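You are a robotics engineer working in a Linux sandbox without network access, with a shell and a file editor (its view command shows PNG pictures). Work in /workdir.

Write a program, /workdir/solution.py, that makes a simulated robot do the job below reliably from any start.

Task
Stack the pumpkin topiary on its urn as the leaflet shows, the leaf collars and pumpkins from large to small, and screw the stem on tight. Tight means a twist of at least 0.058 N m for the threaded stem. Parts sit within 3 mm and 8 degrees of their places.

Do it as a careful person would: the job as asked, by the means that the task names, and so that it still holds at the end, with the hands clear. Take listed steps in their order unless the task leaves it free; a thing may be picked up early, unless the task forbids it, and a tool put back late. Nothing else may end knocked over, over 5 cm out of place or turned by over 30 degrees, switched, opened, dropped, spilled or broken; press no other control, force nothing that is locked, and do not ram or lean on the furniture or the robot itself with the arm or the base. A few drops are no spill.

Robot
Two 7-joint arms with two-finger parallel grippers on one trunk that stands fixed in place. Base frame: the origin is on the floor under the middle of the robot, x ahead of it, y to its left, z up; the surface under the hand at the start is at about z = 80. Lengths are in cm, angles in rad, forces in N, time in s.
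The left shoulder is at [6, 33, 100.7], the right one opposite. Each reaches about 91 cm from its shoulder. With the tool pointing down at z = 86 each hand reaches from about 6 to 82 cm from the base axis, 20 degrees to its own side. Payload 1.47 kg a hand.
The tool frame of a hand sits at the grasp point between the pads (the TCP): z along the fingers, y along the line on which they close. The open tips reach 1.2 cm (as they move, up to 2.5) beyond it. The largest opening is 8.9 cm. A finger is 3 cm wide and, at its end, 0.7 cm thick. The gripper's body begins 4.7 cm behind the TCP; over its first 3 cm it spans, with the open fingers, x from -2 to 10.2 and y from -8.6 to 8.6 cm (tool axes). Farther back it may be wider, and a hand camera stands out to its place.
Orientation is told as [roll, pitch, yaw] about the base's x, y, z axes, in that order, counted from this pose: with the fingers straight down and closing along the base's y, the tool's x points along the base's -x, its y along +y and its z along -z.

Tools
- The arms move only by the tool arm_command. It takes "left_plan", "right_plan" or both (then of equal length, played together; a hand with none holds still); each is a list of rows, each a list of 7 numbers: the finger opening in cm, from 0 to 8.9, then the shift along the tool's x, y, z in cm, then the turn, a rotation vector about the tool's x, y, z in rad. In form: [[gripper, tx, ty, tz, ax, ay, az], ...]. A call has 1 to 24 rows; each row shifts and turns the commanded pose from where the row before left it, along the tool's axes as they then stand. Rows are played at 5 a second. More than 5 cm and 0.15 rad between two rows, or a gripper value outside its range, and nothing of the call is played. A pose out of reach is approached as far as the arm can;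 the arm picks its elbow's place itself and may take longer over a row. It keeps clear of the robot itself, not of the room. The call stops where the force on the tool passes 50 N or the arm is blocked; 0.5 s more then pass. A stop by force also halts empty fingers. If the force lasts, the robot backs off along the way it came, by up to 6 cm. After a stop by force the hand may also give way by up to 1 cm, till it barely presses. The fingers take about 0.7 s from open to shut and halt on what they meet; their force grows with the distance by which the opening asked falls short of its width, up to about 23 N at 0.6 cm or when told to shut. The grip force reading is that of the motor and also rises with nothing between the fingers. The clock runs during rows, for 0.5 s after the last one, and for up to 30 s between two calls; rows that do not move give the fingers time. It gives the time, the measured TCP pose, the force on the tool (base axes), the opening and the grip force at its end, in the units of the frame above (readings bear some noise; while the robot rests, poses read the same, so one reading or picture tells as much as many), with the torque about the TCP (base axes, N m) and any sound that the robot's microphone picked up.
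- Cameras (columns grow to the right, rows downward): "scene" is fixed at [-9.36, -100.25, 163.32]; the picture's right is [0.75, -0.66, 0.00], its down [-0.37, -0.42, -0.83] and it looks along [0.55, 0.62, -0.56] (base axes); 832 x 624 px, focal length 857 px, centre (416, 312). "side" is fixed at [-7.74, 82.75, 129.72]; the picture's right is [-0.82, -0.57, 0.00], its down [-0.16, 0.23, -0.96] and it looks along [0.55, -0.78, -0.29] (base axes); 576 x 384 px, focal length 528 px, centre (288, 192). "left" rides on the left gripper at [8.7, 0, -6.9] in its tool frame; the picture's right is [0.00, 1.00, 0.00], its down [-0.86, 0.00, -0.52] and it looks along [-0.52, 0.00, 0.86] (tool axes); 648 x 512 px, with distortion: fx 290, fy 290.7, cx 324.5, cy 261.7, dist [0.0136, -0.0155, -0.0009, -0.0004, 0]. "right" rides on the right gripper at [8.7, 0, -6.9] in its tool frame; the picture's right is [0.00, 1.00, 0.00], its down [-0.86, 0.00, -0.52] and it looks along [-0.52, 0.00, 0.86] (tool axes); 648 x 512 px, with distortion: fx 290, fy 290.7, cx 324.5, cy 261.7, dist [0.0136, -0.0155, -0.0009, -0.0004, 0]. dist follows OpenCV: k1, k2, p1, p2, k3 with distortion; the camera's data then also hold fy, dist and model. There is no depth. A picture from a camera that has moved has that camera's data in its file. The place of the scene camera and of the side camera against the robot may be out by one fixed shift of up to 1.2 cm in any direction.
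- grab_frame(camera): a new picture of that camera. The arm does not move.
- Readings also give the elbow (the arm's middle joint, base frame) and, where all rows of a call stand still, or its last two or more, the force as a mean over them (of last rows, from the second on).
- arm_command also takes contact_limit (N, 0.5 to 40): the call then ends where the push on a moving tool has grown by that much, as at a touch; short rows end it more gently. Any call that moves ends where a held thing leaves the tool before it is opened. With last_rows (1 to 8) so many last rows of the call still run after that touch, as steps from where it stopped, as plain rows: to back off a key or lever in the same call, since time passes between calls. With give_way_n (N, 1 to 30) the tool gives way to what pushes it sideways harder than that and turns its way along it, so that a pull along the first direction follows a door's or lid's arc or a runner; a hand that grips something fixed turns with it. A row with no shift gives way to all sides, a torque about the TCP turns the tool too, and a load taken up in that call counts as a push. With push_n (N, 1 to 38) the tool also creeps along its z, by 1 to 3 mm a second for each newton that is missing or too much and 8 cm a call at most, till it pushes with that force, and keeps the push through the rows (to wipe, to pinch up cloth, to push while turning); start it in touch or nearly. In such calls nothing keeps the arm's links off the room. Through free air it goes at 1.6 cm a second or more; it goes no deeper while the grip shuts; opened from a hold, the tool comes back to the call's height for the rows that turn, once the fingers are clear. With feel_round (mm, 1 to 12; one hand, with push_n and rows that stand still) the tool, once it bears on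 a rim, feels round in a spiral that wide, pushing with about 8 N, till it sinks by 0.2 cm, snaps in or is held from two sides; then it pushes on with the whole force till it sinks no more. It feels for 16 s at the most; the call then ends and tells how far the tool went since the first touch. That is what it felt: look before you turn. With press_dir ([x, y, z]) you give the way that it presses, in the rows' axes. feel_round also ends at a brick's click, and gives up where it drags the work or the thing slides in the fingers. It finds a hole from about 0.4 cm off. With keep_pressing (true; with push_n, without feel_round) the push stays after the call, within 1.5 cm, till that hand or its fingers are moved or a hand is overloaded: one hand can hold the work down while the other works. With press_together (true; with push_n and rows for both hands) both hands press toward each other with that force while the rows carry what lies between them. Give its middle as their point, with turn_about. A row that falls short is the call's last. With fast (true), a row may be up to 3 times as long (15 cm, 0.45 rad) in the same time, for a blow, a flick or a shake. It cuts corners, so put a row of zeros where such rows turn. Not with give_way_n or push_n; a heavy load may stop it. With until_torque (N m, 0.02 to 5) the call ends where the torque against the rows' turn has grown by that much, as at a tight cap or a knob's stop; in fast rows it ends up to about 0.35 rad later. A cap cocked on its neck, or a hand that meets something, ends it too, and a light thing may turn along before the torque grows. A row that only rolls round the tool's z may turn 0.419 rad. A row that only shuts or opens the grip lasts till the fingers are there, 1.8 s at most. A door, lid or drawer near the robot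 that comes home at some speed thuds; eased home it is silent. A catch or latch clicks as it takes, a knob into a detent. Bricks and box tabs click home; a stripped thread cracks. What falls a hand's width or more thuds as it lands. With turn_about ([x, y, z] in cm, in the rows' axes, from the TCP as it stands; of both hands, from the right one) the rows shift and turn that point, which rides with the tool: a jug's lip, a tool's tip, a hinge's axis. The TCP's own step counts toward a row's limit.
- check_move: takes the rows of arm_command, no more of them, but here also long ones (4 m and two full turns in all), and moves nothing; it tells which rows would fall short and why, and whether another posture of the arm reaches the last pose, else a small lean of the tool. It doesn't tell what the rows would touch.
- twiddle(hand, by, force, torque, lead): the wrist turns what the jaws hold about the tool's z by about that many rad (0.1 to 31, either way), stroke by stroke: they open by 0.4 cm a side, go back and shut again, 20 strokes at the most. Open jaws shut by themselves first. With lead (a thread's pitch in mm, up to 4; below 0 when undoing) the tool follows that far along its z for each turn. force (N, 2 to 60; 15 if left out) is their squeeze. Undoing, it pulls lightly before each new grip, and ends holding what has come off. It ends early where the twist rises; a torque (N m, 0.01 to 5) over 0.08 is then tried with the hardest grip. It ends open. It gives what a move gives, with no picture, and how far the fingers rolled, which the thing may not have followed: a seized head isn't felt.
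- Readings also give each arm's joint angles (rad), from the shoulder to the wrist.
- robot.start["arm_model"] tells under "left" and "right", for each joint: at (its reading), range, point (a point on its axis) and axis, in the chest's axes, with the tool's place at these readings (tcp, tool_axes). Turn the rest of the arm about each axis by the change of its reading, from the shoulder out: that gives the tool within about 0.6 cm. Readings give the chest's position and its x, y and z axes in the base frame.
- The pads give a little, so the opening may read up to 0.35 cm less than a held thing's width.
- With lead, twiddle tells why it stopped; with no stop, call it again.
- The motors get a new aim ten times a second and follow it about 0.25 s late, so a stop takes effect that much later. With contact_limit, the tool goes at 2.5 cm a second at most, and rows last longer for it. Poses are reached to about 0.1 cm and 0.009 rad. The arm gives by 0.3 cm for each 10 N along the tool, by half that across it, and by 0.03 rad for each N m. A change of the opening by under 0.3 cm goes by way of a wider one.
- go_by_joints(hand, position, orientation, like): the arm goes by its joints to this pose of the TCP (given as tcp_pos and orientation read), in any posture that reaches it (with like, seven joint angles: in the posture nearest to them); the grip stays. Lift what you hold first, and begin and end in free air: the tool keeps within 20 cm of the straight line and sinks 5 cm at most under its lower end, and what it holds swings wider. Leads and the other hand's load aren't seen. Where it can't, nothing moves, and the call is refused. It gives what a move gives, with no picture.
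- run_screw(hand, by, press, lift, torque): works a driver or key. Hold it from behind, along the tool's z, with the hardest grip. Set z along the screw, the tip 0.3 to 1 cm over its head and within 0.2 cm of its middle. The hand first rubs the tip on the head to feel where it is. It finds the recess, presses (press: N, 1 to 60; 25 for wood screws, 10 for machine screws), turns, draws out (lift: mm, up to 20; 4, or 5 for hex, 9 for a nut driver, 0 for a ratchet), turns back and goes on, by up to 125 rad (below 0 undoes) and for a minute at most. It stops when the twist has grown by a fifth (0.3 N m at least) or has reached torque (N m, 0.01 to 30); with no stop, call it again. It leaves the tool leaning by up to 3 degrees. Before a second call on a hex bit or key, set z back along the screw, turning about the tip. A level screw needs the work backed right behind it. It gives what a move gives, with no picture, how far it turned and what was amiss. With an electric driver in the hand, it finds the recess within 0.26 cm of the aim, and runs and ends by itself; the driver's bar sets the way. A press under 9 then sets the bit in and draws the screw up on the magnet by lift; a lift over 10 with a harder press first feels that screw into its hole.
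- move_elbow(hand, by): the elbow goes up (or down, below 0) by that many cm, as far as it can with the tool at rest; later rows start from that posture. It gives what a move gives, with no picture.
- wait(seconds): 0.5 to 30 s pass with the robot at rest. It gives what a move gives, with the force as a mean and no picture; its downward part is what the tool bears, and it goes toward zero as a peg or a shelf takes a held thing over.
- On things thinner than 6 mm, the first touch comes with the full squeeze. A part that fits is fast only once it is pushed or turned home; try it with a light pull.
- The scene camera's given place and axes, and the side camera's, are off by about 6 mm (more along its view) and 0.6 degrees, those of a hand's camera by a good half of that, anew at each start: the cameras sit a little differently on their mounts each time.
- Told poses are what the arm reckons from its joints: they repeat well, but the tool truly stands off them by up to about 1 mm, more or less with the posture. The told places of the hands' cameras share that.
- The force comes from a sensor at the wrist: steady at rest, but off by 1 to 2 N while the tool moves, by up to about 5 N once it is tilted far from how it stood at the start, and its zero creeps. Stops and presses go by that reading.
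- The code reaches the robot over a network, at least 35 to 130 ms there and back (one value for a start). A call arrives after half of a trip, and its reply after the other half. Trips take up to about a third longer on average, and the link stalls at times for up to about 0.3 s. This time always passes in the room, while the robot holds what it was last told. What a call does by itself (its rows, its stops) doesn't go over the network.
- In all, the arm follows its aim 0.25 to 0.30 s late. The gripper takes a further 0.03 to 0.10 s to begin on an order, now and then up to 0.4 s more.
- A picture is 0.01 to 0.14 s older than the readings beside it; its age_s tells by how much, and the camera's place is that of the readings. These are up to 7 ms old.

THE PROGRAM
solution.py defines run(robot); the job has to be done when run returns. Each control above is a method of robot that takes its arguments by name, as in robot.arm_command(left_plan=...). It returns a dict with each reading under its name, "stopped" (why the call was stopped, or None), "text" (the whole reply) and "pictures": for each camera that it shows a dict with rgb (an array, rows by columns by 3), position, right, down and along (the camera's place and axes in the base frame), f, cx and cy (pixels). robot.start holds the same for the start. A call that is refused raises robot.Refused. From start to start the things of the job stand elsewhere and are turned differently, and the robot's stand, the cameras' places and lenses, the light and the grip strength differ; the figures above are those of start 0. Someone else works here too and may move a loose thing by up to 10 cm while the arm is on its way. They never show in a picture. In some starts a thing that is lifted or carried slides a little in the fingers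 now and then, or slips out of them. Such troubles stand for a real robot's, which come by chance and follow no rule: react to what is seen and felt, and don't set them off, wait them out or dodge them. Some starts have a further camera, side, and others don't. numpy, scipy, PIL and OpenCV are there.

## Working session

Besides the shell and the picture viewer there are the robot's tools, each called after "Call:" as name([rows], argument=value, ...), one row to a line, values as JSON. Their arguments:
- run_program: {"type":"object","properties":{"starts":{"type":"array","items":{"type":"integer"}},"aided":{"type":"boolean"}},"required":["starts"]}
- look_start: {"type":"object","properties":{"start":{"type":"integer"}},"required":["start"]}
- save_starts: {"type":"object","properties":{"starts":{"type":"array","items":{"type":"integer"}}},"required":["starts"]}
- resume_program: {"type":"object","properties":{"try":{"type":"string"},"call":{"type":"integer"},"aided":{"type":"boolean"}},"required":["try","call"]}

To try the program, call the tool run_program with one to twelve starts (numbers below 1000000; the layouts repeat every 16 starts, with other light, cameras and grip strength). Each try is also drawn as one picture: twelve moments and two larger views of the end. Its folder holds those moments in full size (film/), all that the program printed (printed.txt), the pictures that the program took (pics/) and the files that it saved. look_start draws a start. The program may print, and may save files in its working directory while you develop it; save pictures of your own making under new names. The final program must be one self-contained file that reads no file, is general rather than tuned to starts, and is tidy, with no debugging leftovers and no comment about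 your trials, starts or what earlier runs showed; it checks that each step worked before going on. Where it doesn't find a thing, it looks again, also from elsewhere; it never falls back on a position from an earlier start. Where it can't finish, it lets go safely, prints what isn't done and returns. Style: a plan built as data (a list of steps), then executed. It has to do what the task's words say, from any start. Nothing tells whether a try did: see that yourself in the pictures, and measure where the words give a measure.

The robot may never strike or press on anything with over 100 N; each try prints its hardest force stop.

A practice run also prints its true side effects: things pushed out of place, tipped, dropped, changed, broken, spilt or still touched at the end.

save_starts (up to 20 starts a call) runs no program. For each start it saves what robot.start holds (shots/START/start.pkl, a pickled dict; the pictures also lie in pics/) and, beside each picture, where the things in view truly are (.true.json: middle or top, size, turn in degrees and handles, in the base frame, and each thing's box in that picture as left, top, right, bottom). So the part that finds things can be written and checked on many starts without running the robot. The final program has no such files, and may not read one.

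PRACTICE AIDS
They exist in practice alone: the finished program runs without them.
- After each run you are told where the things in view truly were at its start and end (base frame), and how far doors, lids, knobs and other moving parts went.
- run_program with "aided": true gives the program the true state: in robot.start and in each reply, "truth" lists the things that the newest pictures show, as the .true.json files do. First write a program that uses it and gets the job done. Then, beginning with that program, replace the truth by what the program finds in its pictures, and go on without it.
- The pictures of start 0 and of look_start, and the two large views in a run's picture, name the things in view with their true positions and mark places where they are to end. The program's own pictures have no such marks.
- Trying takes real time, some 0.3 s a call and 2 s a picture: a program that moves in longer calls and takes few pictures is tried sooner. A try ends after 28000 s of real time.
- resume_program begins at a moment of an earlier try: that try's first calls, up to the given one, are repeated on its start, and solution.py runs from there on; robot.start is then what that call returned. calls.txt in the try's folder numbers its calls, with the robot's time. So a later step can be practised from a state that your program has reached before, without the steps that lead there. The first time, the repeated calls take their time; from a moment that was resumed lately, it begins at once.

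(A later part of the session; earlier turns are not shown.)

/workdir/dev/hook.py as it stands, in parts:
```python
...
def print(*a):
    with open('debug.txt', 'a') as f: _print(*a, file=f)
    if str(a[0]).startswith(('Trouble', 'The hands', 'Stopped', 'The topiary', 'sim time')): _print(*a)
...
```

```bash
cd /workdir && sed -n 1335,1760p solution.py; cat dev/build.sh
```

```text
# ---------------------------------------------------------------- the job

SURVEY_Z = 112.0
SURVEY_STOPS = {"right": ((50, -48, 0.3), (62, -40, 0.2), (50, -28, 0.1), (62, -18, 0.0), (50, -8, 0.0)),
                "left": ((50, 22, -0.6), (62, 12, -0.5), (50, 4, -0.3), (68, -2, -0.3))}
FRINGE_STOPS = {"right": ((36, -14, 0.0), (36, -34, 0.2), (36, -54, 0.3), (54, -64, -0.2)),
                "left": ((36, 6, 0.0), (36, 26, -0.4), (54, 38, 0.0), (74, 14, -0.3))}
SEARCHES = ((SURVEY_STOPS, 0), (FRINGE_STOPS, 0), (SURVEY_STOPS, 6), (FRINGE_STOPS, 4))
LEAST_LIKENESS = {"urn": 0.4, "collar": 0.35, "pumpkin": 0.35, "stem": 0.14}
LEAST_FIT = {"urn": 0.3, "collar": 0.6, "pumpkin": 0.4, "stem": 0.58}
THREAD_DEPTH = 0.6
THREAD_STROKES = 36
SEATING_TWIST = 0.1
FIRM_TWIST = 0.14
ATTEMPTS = 10


class Job(Rig):
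    """The steps of the plan."""

    def __init__(self, robot):
        super().__init__(robot)
        self.stacked, self.eased, self.missed, self.close_up = [], [], None, []

    @property
    def loose(self):
        return [part for part in (URN, *STACK) if part not in self.stacked and all(hand.part != part for hand in self.hands.values())]

    @property
    def free_hands(self):
        return [hand for hand in self.hands.values() if hand.part is None]

    def take_over(self, route):
        """Clears the other arm away and goes to the beginning of a route."""
        route.hand.other.park()
        route.hand.enter(route)

    def views_along(self, hand, stops, spread):
        """Pictures from high above the stops, each (x, y, yaw), scattered by this spread."""
        hand.other.park()
        hand.grip(WIDE_OPEN)
        views = []
        for stop in stops:
            x, y, yaw = stop + self.random.uniform(-1, 1, 3) * (spread, spread, spread / 15)
            turns = np.array([0, -0.3, 0.3, -0.6, 0.6])
            ways = [[Pose(np.array([x, y, SURVEY_Z]), tool_axes(yaw + by, 0))] for by in turns]
            route = hand.best_way(ways, WIDE_OPEN, 2 * np.abs(turns))
            if route:
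                hand.enter(route)
                views.append(hand.look())
        return views

    def calibrate(self, hand, views):
        """Learns where the hand's camera sits and how it shows colours. Gives the views with that applied."""
        for attempt in range(4):
            hand.mount = find_mount(views) or find_mount(views[-2:])
            hand.board_tone = find_board_tone(views)
            if hand.mount and hand.board_tone is not None:
                return [View(view.picture, hand.mount, hand.board_tone) for view in views]
            views = views + self.views_along(hand, [(56, -8 + 10 * hand.side, -0.4 * hand.side)] * 2, 6)
        raise Trouble(f"the {hand.name} camera could not be calibrated")

    def overview(self, stops, spread):
        views = []
        for hand in self.free_hands:
            taken = self.views_along(hand, stops[hand.name], spread)
            views += taken if hand.mount else self.calibrate(hand, taken)
        return views

    def notice(self, views, parts):
        """Notes where these things show in the views, if not where they were thought to be. Gives those that show."""
        seen = []
        for part, ((score, place), *_) in spot(views, parts, 1).items():
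            if score > LEAST_LIKENESS[part.kind]:
                seen.append(part)
                if part not in self.space.poses or norm((self.space.poses[part].p - place)[:2]) > 1.5:
                    self.space.poses[part] = Pose(place, np.eye(3))
        return seen

    def survey(self):
        """Finds the urn, the parts and whatever is in the way."""
        views = []
        for stops, spread in SEARCHES:
            views += self.overview(stops, spread)
            missing = set(self.loose) - set(self.notice(views, self.loose))
            if not missing:
                self.space.set_room(*map_room(views, {part: pose.p for part, pose in self.space.poses.items()}))
                return
        raise Trouble("not found: " + ", ".join(sorted(part.name for part in missing)))

    def close_views(self, part, place):
        """Three pictures of a place from close by, or none if no hand gets there."""
        route = cheapest(looking_route(hand, part, place) for hand in self.free_hands)
        if route is None:
            return []
        hand = route.hand
        hand.grip(WIDE_OPEN)
        self.take_over(route)
        views = [hand.look()]
        for pose in route.poses[1:]:
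            hand.go(pose, contact_limit=15)
            views.append(hand.look())
        return views

    def inspect(self, part, place):
        """Measures a thing at a place, or near by if it shows there. Gives its pose or None."""
        for _ in range(2):
            views = self.close_views(part, place)
            if not views:
                break
            pose, fit = measure(views, part, place)
            if fit > LEAST_FIT[part.kind] and (part is URN or self.has_room(part, pose.p)):
                if norm((pose.p - place)[:2]) < 2.5:
                    self.close_up = views
                    return pose
                place = pose.p
            else:
                score, place = spot(views, [part], 1)[part][0]
                if score < LEAST_LIKENESS[part.kind] or not self.has_room(part, place):
                    break
            self.space.poses[part] = Pose(place, np.eye(3))
        return None

    def has_room(self, part, place):
        """Whether a part could be at this place, and not some other thing that is known."""
        return self.space.gaps(place[None], 0.0, (part,), floor=False)[0] > 0.3

    def likely_places(self, part):
        """Where a thing was last seen, and then the places that look like it in a search all over."""
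        if part in self.space.poses:
            yield self.space.poses[part].p
        for stops, spread in SEARCHES:
            views = self.overview(stops, spread)
            if stops is SURVEY_STOPS:
                self.notice(views, self.loose)
            for score, place in spot(views, [part])[part]:
                if score > 0.6 * LEAST_LIKENESS[part.kind] and self.has_room(part, place):
                    yield place

    def locate(self, part):
        """Finds a thing and measures it."""
        for place in self.likely_places(part):
            pose = self.inspect(part, place)
            if pose:
                self.set_pose(part, pose)
                return pose
        raise DeadEnd(f"the {part.name} was not found")

    def set_pose(self, part, pose):
        self.space.poses[part] = pose
        if part is URN:
            self.space.poses.update({other: seat_of(other, pose) for other in self.stacked})

    def ease_off(self, part, pose, felt):
        """Draws a fabric leaf out from under a collar, which would otherwise catch it and take it along."""
        gaps = norm((felt - pose.p)[:2]) - HUB_RADIUS - 2 * FINGER_TIP - 0.3 + np.linspace(0, 5, 15)
        route = cheapest(parting_route(hand, part, pose, felt, gaps) for hand in self.free_hands)
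        if route is None:
            return
        hand, (_, first, *rest) = route.hand, route.poses
        hand.grip(gaps[0])
        self.take_over(route)
        if shows_at([hand.look()], part, pose):
            self.eased.append(part)
            hand.go(first.shifted(0.6 * UP), shift=1.0, contact_limit=4)
            hand.move(first.shifted(-0.5 * UP), shift=0.15, contact_limit=2)
            hand.play(rows_along([first] * 4 + rest, [gaps[0]] * 2 + list(gaps)), push_n=4, press_dir=(first.R.T @ -UP).tolist())
            hand.asked_gap = gaps[-1]
            hand.go(hand.pose.shifted(UP), shift=0.2)
            hand.go(hand.pose.shifted(BACK_OFF * UP))

    def get_ready(self, part):
        """Finds a part and sees to it that nothing clings to it. Gives its pose."""
        for _ in range(3):
            pose = self.locate(part)
            felt = felt_under(self.close_up, part, pose) if part.kind == "collar" and part not in self.eased else None
            if felt is None:
                return pose
            self.ease_off(part, pose, felt)
        return self.locate(part)

    def take(self, part, grasp):
        hand, (away, near, at) = grasp.take.hand, grasp.take.poses
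        hand.grip(opening_for(part))
        self.take_over(grasp.take)
        if not shows_at([hand.look()], part, self.space.poses[part]) and self.missed is not part:
            self.missed = part
            raise Trouble(f"the {part.name} is no longer there")
        self.missed = None
        hand.go(near, shift=1.0, contact_limit=6)
        if hand.move(at, shift=0.4, contact_limit=5) and norm(hand.pose.p - at.p) > 0.35:
            raise Trouble(f"the fingers met something at the {part.name}")
        hand.grip(0)
        hand.part, hand.held = part, hand.pose.inverse() @ grasp.pose
        hand.held.p[1] = (at.inverse() @ grasp.pose).p[1]
        hand.check_grip()
        del self.space.poses[part]
        hand.go(at.shifted(1.6 * UP), shift=0.2)
        hand.go(away, shift=2.0)
        hand.check_grip()

    def let_go(self, hand, back):
        self.space.poses[hand.part] = hand.pose @ hand.held
        hand.grip(opening_for(hand.part) - 0.6)
        hand.part = None
        hand.go(hand.pose.backed(back), shift=2.0)

    def set_down(self, route):
        hand, at = route.hand, route.poses[-1]
        self.take_over(route)
        hand.check_grip()
        if not hand.move(at.shifted(0.7 * UP), shift=1.0, contact_limit=5):
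            hand.move(at.shifted(-0.5 * UP), shift=0.15, contact_limit=3)
        self.let_go(hand, BACK_OFF)

    def approach_rod(self, hand, lean):
        """Brings the held part next to the rod and makes sure that the urn is where it was. Gives the tool's axes."""
        for _ in range(3):
            urn, route = self.space.poses[URN], rod_route(hand, hand.part, lean)
            if route is None:
                raise Trouble(f"the {hand.name} arm can't bring the {hand.part.name} to the rod")
            self.take_over(route)
            hand.check_grip()
            view = hand.look()
            if shows_at([view], URN, urn):
                return route.poses[1].R
            seen, fit = measure([view], URN, urn.p)
            if fit <= LEAST_FIT["urn"]:
                self.locate(URN)
            elif norm(seen.p - urn.p) > 0.3:
                self.set_pose(URN, seen)
            else:
                return route.poses[1].R
        raise Trouble("the urn does not show where it was measured")

    def thread(self, hand, axes):
        """Lowers the held part onto the tip of the rod, feeling for the hole if it stops on the tip."""
        part, urn = hand.part, self.space.poses[URN]
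        entered = over_rod(part, urn, -0.2 if part is STEM else -1.0).p[2]

        def tool_for(gap):
            return Pose(over_rod(part, urn, gap).p - axes @ hand.held.p, axes)
        hand.go(tool_for(2.2))
        if not hand.move(tool_for(0.7), shift=0.5, contact_limit=4):
            hand.move(tool_for(-1.5), shift=0.2, contact_limit=3)
        if hand.holds and height_held(hand) > entered:
            touched = hand.pose
            hand.play([[0] * 7] * 3, push_n=3, feel_round=5, press_dir=(axes.T @ -UP).tolist())
            if hand.pose.p[2] > touched.p[2] - 0.15:
                hand.move(touched, shift=0.2)
        hand.check_grip()
        if height_held(hand) > entered + 0.25:
            raise Trouble(f"the {part.name} did not go onto the rod")

    def slide_down(self, hand):
        """Takes the held part down the rod until it rests on what is below."""
        seat = seat_of(hand.part, self.space.poses[URN]).p[2]
        for above, shift, limit in ((0.8, 1.0, 8), (-0.6, 0.3, 4)):
            if hand.holds and height_held(hand) > seat + above:
                hand.move(hand.pose.shifted((seat + above - height_held(hand)) * UP), shift=shift, contact_limit=limit)
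        self.let_go(hand, BACK_OFF)

    def screw_on(self, hand):
        """Turns the stem a flat at a time, swinging the tool round the rod. Once the wrist feels it seat, or the thread
        is used up, it is turned harder, with the urn pressed to the table so that it doesn't roll along."""
        start, strokes = hand.pose, 0
        stopped, stops, firm_stops = False, 0, 0
        while firm_stops < 2 and stops < 6:
            rest = STROKE + turn_vector(hand.pose.R @ start.R.T)[2]
            if rest < 0.2:
                rest, strokes = STROKE, strokes + 1
                if strokes > 1.5 * THREAD_STROKES:
                    self.let_go(hand, 4)
                    raise DeadEnd("the stem does not get tight")
                hand.go(start.shifted(-min(strokes / THREAD_STROKES, 1) * THREAD_DEPTH * UP))
            hand.grip(0)
            hand.check_grip()
            firm = stopped or strokes >= THREAD_STROKES
            stopped = bool(hand.swing(rest, FIRM_TWIST, press=5) if firm else hand.swing(rest, SEATING_TWIST))
            hand.grip(STEM.grip_width + 1.2)
            stops, firm_stops = stops + stopped, firm_stops + (stopped and firm)
        self.let_go(hand, 4)
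        if strokes < THREAD_STROKES / 2:
            raise DeadEnd("the stem jams before it is home")

    def sits(self, part):
        """Looks at the topiary from above: measures the urn anew, and tells whether the part is in its place."""
        urn = self.space.poses[URN]
        views = self.close_views(URN, urn.p)
        if not views:
            raise Trouble("no hand can look at the urn")
        pose, fit = measure(views, URN, urn.p)
        if fit > LEAST_FIT["urn"] and norm(pose.p - urn.p) > 0.15:
            urn = pose
        if shows_at(views, part, seat_of(part, urn)):
            self.stacked.append(part)
        self.set_pose(URN, urn)
        return part in self.stacked

    def recover(self):
        """After trouble: frees the hands, and stands what they still hold on the table."""
        for hand in self.hands.values():
            if hand.part and not hand.holds:
                self.space.poses.setdefault(hand.part, Pose(np.array([*hand.pose.p[:2], TABLE_Z + 2]), np.eye(3)))
                hand.part = None
            if hand.part:
                urn = self.space.poses[URN]
                at_rod = norm(((hand.pose @ hand.held).p - urn.p)[:2]) < 2
                rise = over_rod(hand.part, urn, 2).p[2] - height_held(hand) if at_rod else 2
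                hand.move(hand.pose.shifted(rise * UP), shift=1.0, contact_limit=10)
                route = setting_route(hand, hand.part, -math.atan2(hand.held.axis[0], -hand.held.axis[2]))
                if route is None:
                    raise Trouble(f"no free spot for the {hand.part.name}")
                self.set_down(route)
            else:
                hand.grip(max(hand.gap + 1.5, hand.asked_gap))
                if hand.clearance(hand.q[None])[0] < 2:
                    hand.move(hand.pose.backed(4), shift=1.0, contact_limit=10)

    def stand_aside(self, part, pose):
        """Stands a part upright on a free spot, or at least lays it there. Tells whether there was a way to do that."""
        grasp = moving_grasp(self.hands.values(), part, pose) or turning_grasp(self.hands.values(), part, pose)
        if grasp:
            self.take(part, grasp)
            self.set_down(grasp.put)
        return bool(grasp)

    def sweep(self, part, pose):
        """Pushes a part a little way into the open. Tells whether there was a way to do that."""
        route = cheapest(sweeping_route(hand, part, pose) for hand in self.free_hands)
        if route:
            hand, (_, behind, ahead, _) = route.hand, route.poses
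            hand.grip(0)
            self.take_over(route)
            if not hand.move(behind, shift=0.5, contact_limit=3):
                hand.move(ahead, shift=0.4, contact_limit=4)
                self.space.poses[part] = pose.shifted(0.8 * (hand.pose.p - behind.p))
            hand.go(hand.pose.shifted(BACK_OFF * UP))
        return bool(route)

    def neighbours(self, part):
        """The loose parts close to this one, the nearest first."""
        poses = self.space.poses
        gaps = {other: norm(poses[other].p - poses[part].p) - other.radius - part.radius
                for other in self.loose if other in poses and other not in (URN, part)}
        return sorted((other for other in gaps if gaps[other] < 3), key=gaps.get)

    def pick_up(self, part):
        """Takes a part so that it can go on the rod. One that lies badly for that is first stood on a free spot. If it is
        hemmed in, a neighbour is moved away, or else it is pushed into the open."""
        for _ in range(5):
            pose = self.get_ready(part)
            grasp = threading_grasp(self.hands.values(), part, pose)
            if grasp:
                self.take(part, grasp)
                return grasp
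            if not (self.stand_aside(part, pose)
                    or any(self.stand_aside(other, self.get_ready(other)) for other in self.neighbours(part))
                    or self.sweep(part, pose)):
                break
        raise Trouble(f"there is no good way to take the {part.name}")

    def fit_on(self, part, fasten):
        """Puts a part on the rod and fastens it there, until the pictures show it in its place."""
        may_sit = False
        for _ in range(ATTEMPTS):
            try:
                self.recover()
                if may_sit and self.sits(part):
                    return
                may_sit = False
                grasp = self.pick_up(part)
                hand = grasp.take.hand
                axes = self.approach_rod(hand, grasp.lean)
                may_sit = part is not STEM
                self.thread(hand, axes)
                fasten(self, hand)
                may_sit = True
            except DeadEnd:
                raise
            except Trouble as trouble:
                print(f"Trouble with the {part.name}: {trouble}")
                may_sit = may_sit and not any(hand.holds for hand in self.hands.values())
        raise Trouble(f"the {part.name} could not be fitted")

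    def withdraw(self):
        self.recover()
        for hand in self.hands.values():
            hand.park()

    def give_up(self):
        """Puts down what the hands hold and takes them away, as far as that can be done."""
        try:
            self.withdraw()
        except Trouble as trouble:
            print(f"The hands could not be taken away: {trouble}")


def height_held(hand):
    return (hand.pose @ hand.held).p[2]


PLAN = [
    ("find the things", Job.survey),
    ("measure the urn", Job.locate, URN),
    *((f"stack the {part.name}", Job.fit_on, part, Job.slide_down) for part in STACK[:-1]),
    ("screw the stem on tight", Job.fit_on, STEM, Job.screw_on),
    ("take the hands away", Job.withdraw),
]


def run(robot):
    job = Job(robot)
    for number, (_, step, *arguments) in enumerate(PLAN):
        try:
            step(job, *arguments)
        except Exception as trouble:
            print(f"Stopped: {trouble}. Not done: " + "; ".join(title for title, *_ in PLAN[number:]))
            job.give_up()
            return
    print("The topiary is stacked and its stem is tight.")
#!/bin/bash
cd /workdir/dev; cat src/*.py > core.py
```

```bash
cd /workdir && cp -r dev/src dev/src_bak4 && awk 'length>120 {print FILENAME":"FNR": "length}' dev/src/*.py | wc -l; grep -nE '^.{121,}$' dev/src/*.py | cut -c9-; python3 -m pyflakes solution.py 2>&1 | head; python3 - <<'E'
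import ast,re,collections
src=open('/workdir/solution.py').read()
t=ast.parse(src)
names=set()
for n in ast.walk(t):
    if isinstance(n,(ast.FunctionDef,ast.ClassDef)): names.add(n.name)
for n in t.body:
    if isinstance(n,ast.Assign):
        for x in ast.walk(n.targets[0]):
            if isinstance(x,ast.Name): names.add(x.id)
for nm in sorted(names):
    if len(re.findall(r'\b'+nm+r'\b',src))<2: print('unused',nm)
for f in ast.walk(t):
    if isinstance(f,ast.FunctionDef):
        st=collections.Counter(); ld=collections.Counter()
        for x in ast.walk(f):
            if isinstance(x,ast.Name): (st if isinstance(x.ctx,ast.Store) else ld)[x.id]+=1
        for a in f.args.args: st[a.arg]+=1
        for k in st:
            if k not in ld and k not in('_','self'): print(f.name,'unused local',k)
            if k in names and k in {n.name for n in t.body if isinstance(n,(ast.FunctionDef,ast.ClassDef))}: print(f.name,'shadows',k)
E
```

```text
38
20_arm.py:37:        self.tool = chest @ Pose(np.array(model["tcp"]), Rotation.from_matrix(np.array(model["tool_axes"]).T).as_matrix())
20_arm.py:77:        """Moves postures to the tool poses by least joint motion, as the robot does. Gives them, the miss and the ease."""
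20_arm.py:96:        """Elbow-up postures, with the elbow swung to several sides, for each tool pose. Gives them and their pose's index."""
30_space.py:17:    """Drums (pose, radius, half height) that cover a thing. The urn's pose is at the moss, the others' at their middles."""
30_space.py:52:        cell = np.clip(np.rint((points[..., :2] - GRID_LOW[:2]) / MAP_STEP).astype(int), 0, np.array(self.floor.shape) - 1)
30_space.py:60:            gap = np.minimum(gap, middles[..., 2] - np.where(np.greater(radii, 1), BOARD_Z - 0.3, self.floor_at(middles)))
30_space.py:70:        level = np.maximum(*(ndimage.distance_transform_edt(self.bare & (self.floor[::4, ::4] == z)) for z in (TABLE_Z, BOARD_Z)))
40_hand.py:33:        self.arm = Arm(start["arm_model"][name], Pose(np.array(start["chest position"]), np.array(start["chest axes"]).T))
40_hand.py:43:        return Pose(self.reading("tcp_pos"), Rotation.from_euler("xyz", self.reading("orientation")).as_matrix() @ FINGERS_DOWN)
40_hand.py:89:        """Postures that lead to the goal through free air. A part is carried as low as can be, so that it can't fall far;
40_hand.py:231:        return Route(self, float(cost[best]), q[best], ways[index[best]], int(index[best])) if np.isfinite(cost[best]) else None
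50_calib.py:3:# Straight outline edges of the wide open finger at +y, in the tool frame; the free side is to their right in the picture.
60_survey.py:18:        self.weights = np.array([view.sees(places) * unit(view.camera.p - places)[..., 2] ** 6 for view in views], np.float32)
60_survey.py:21:        return np.array([cv2.remap(image_of(view), pixels, None, cv2.INTER_LINEAR) for view, pixels in zip(self.views, self.pixels)])
60_survey.py:32:        return self.mean(np.array([np.clip(ring_mean(one, inner, outer) - ring_mean(one, 0, core), -1, 1) for one in light]))
60_survey.py:45:        return ring_mean(own, 0.3, 0.9 * part.radius) * (1 - ring_mean(own, 1.2 * part.radius, 1.7 * part.radius)) * around
60_survey.py:77:                                 for colours in (GROUND + ("brown",), ("wood", "brown", "board"), ("felt",), ("paper",)))
70_fit.py:17:    slope = unit(unit(np.diff(profile, axis=0, prepend=profile[:1])) + unit(np.diff(profile, axis=0, append=profile[-1:])))
70_fit.py:100:                found, strength = peak_places(edge(view, along - 1.5 * outward[:, None], along + 1.5 * outward[:, None]), offsets)
70_fit.py:101:                marks.append((view, points, outward, pixels + found[:, None] * outward, np.clip(2.5 * strength - 0.25, 0, 1), kind))
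70_fit.py:108:            return [(((view.project(now.apply(points)) - targets) * outward).sum(1) + step[5 + kind]) * (weight if weighted else 1)
70_fit.py:113:            drift = np.concatenate([now.p - first.p, turn_vector(first.R.T @ now.R)[:2]]) * np.array(stiffness)[[0, 1, 2, 3, 3]]
70_fit.py:114:            return np.concatenate([m / (1 + (m / reach * 2) ** 2) ** 0.35 for m in misses(step)] + [drift, 2 * step[5:]])
70_fit.py:156:    images = [cv2.GaussianBlur(np.dstack([view.share(part.colour), view.unblocked * (1 - view.share("twine"))]), (0, 0), 1.5)
70_fit.py:165:        best = tries[((seen * (leaf - mean) ** 2).sum((0, 2)) / (seen * (leaf - mean.mean()) ** 2 + 1e-6).sum((0, 2))).argmin()]
70_fit.py:175:    axes = np.vstack([circle(math.sin(tilt), math.cos(tilt), int(1 + 120 * math.sin(tilt)))[0] for tilt in np.arange(0, 1.3, 0.05)])
70_fit.py:181:        fits = [settle(views, Pose(pose.p, frame_along(axis)), [body], (0, 0, 0, 3)) for axis in circle(0.92, 0.39, 6)[0]]
70_fit.py:192:    lying = [(Pose(np.array([*place[:2], TABLE_Z + 0.9]), frame_along(axis)), [body], 10) for axis in circle(1, -0.06, 16)[0]]
75_grip.py:32:    return Pose(pose.p, turn([0, 0, math.atan2(pose.axis[1], pose.axis[0])]) @ turn([0, angle_between(UP, pose.axis), 0]))
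75_grip.py:63:            load = np.vstack([balls_of(part, pose.shifted(UP + share * (away.p - tool.p - UP))) for share in (0.3, 0.6, 1)])
75_grip.py:122:        takes = [(lean, table_route(hand, part, [taken_as], lean)) for hand in hands for lean in MOVING_LEANS[part.kind]]
75_grip.py:134:    """The best way to lay a lying part down on a free spot with its top toward the robot, so that it can be stood up."""
75_grip.py:161:            tools = [Pose(tip - axes @ (0, 0, tip_reach(0)) + FINGER_HALF_WIDTH * math.sin(lean) * UP, axes) for tip in track]
75_grip.py:172:    one tip comes down at felt and draws the leaf away, and the other, a little higher, keeps the collar back by its hub."""
75_grip.py:180:            y, z = side * (math.cos(slant) * outward - math.sin(slant) * UP), -math.cos(slant) * UP - math.sin(slant) * outward
80_job.py:27:        return [part for part in (URN, *STACK) if part not in self.stacked and all(hand.part != part for hand in self.hands.values())]
80_job.py:167:            hand.play(rows_along([first] * 4 + rest, [gaps[0]] * 2 + list(gaps)), push_n=4, press_dir=(first.R.T @ -UP).tolist())
80_job.py:349:        """Takes a part so that it can go on the rod. One that lies badly for that is first stood on a free spot. If it is
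python3.13: No module named pyflakes
unused __matmul__
unused rays
unused run
turning_grasp shadows spot
calibrate unused local attempt
```

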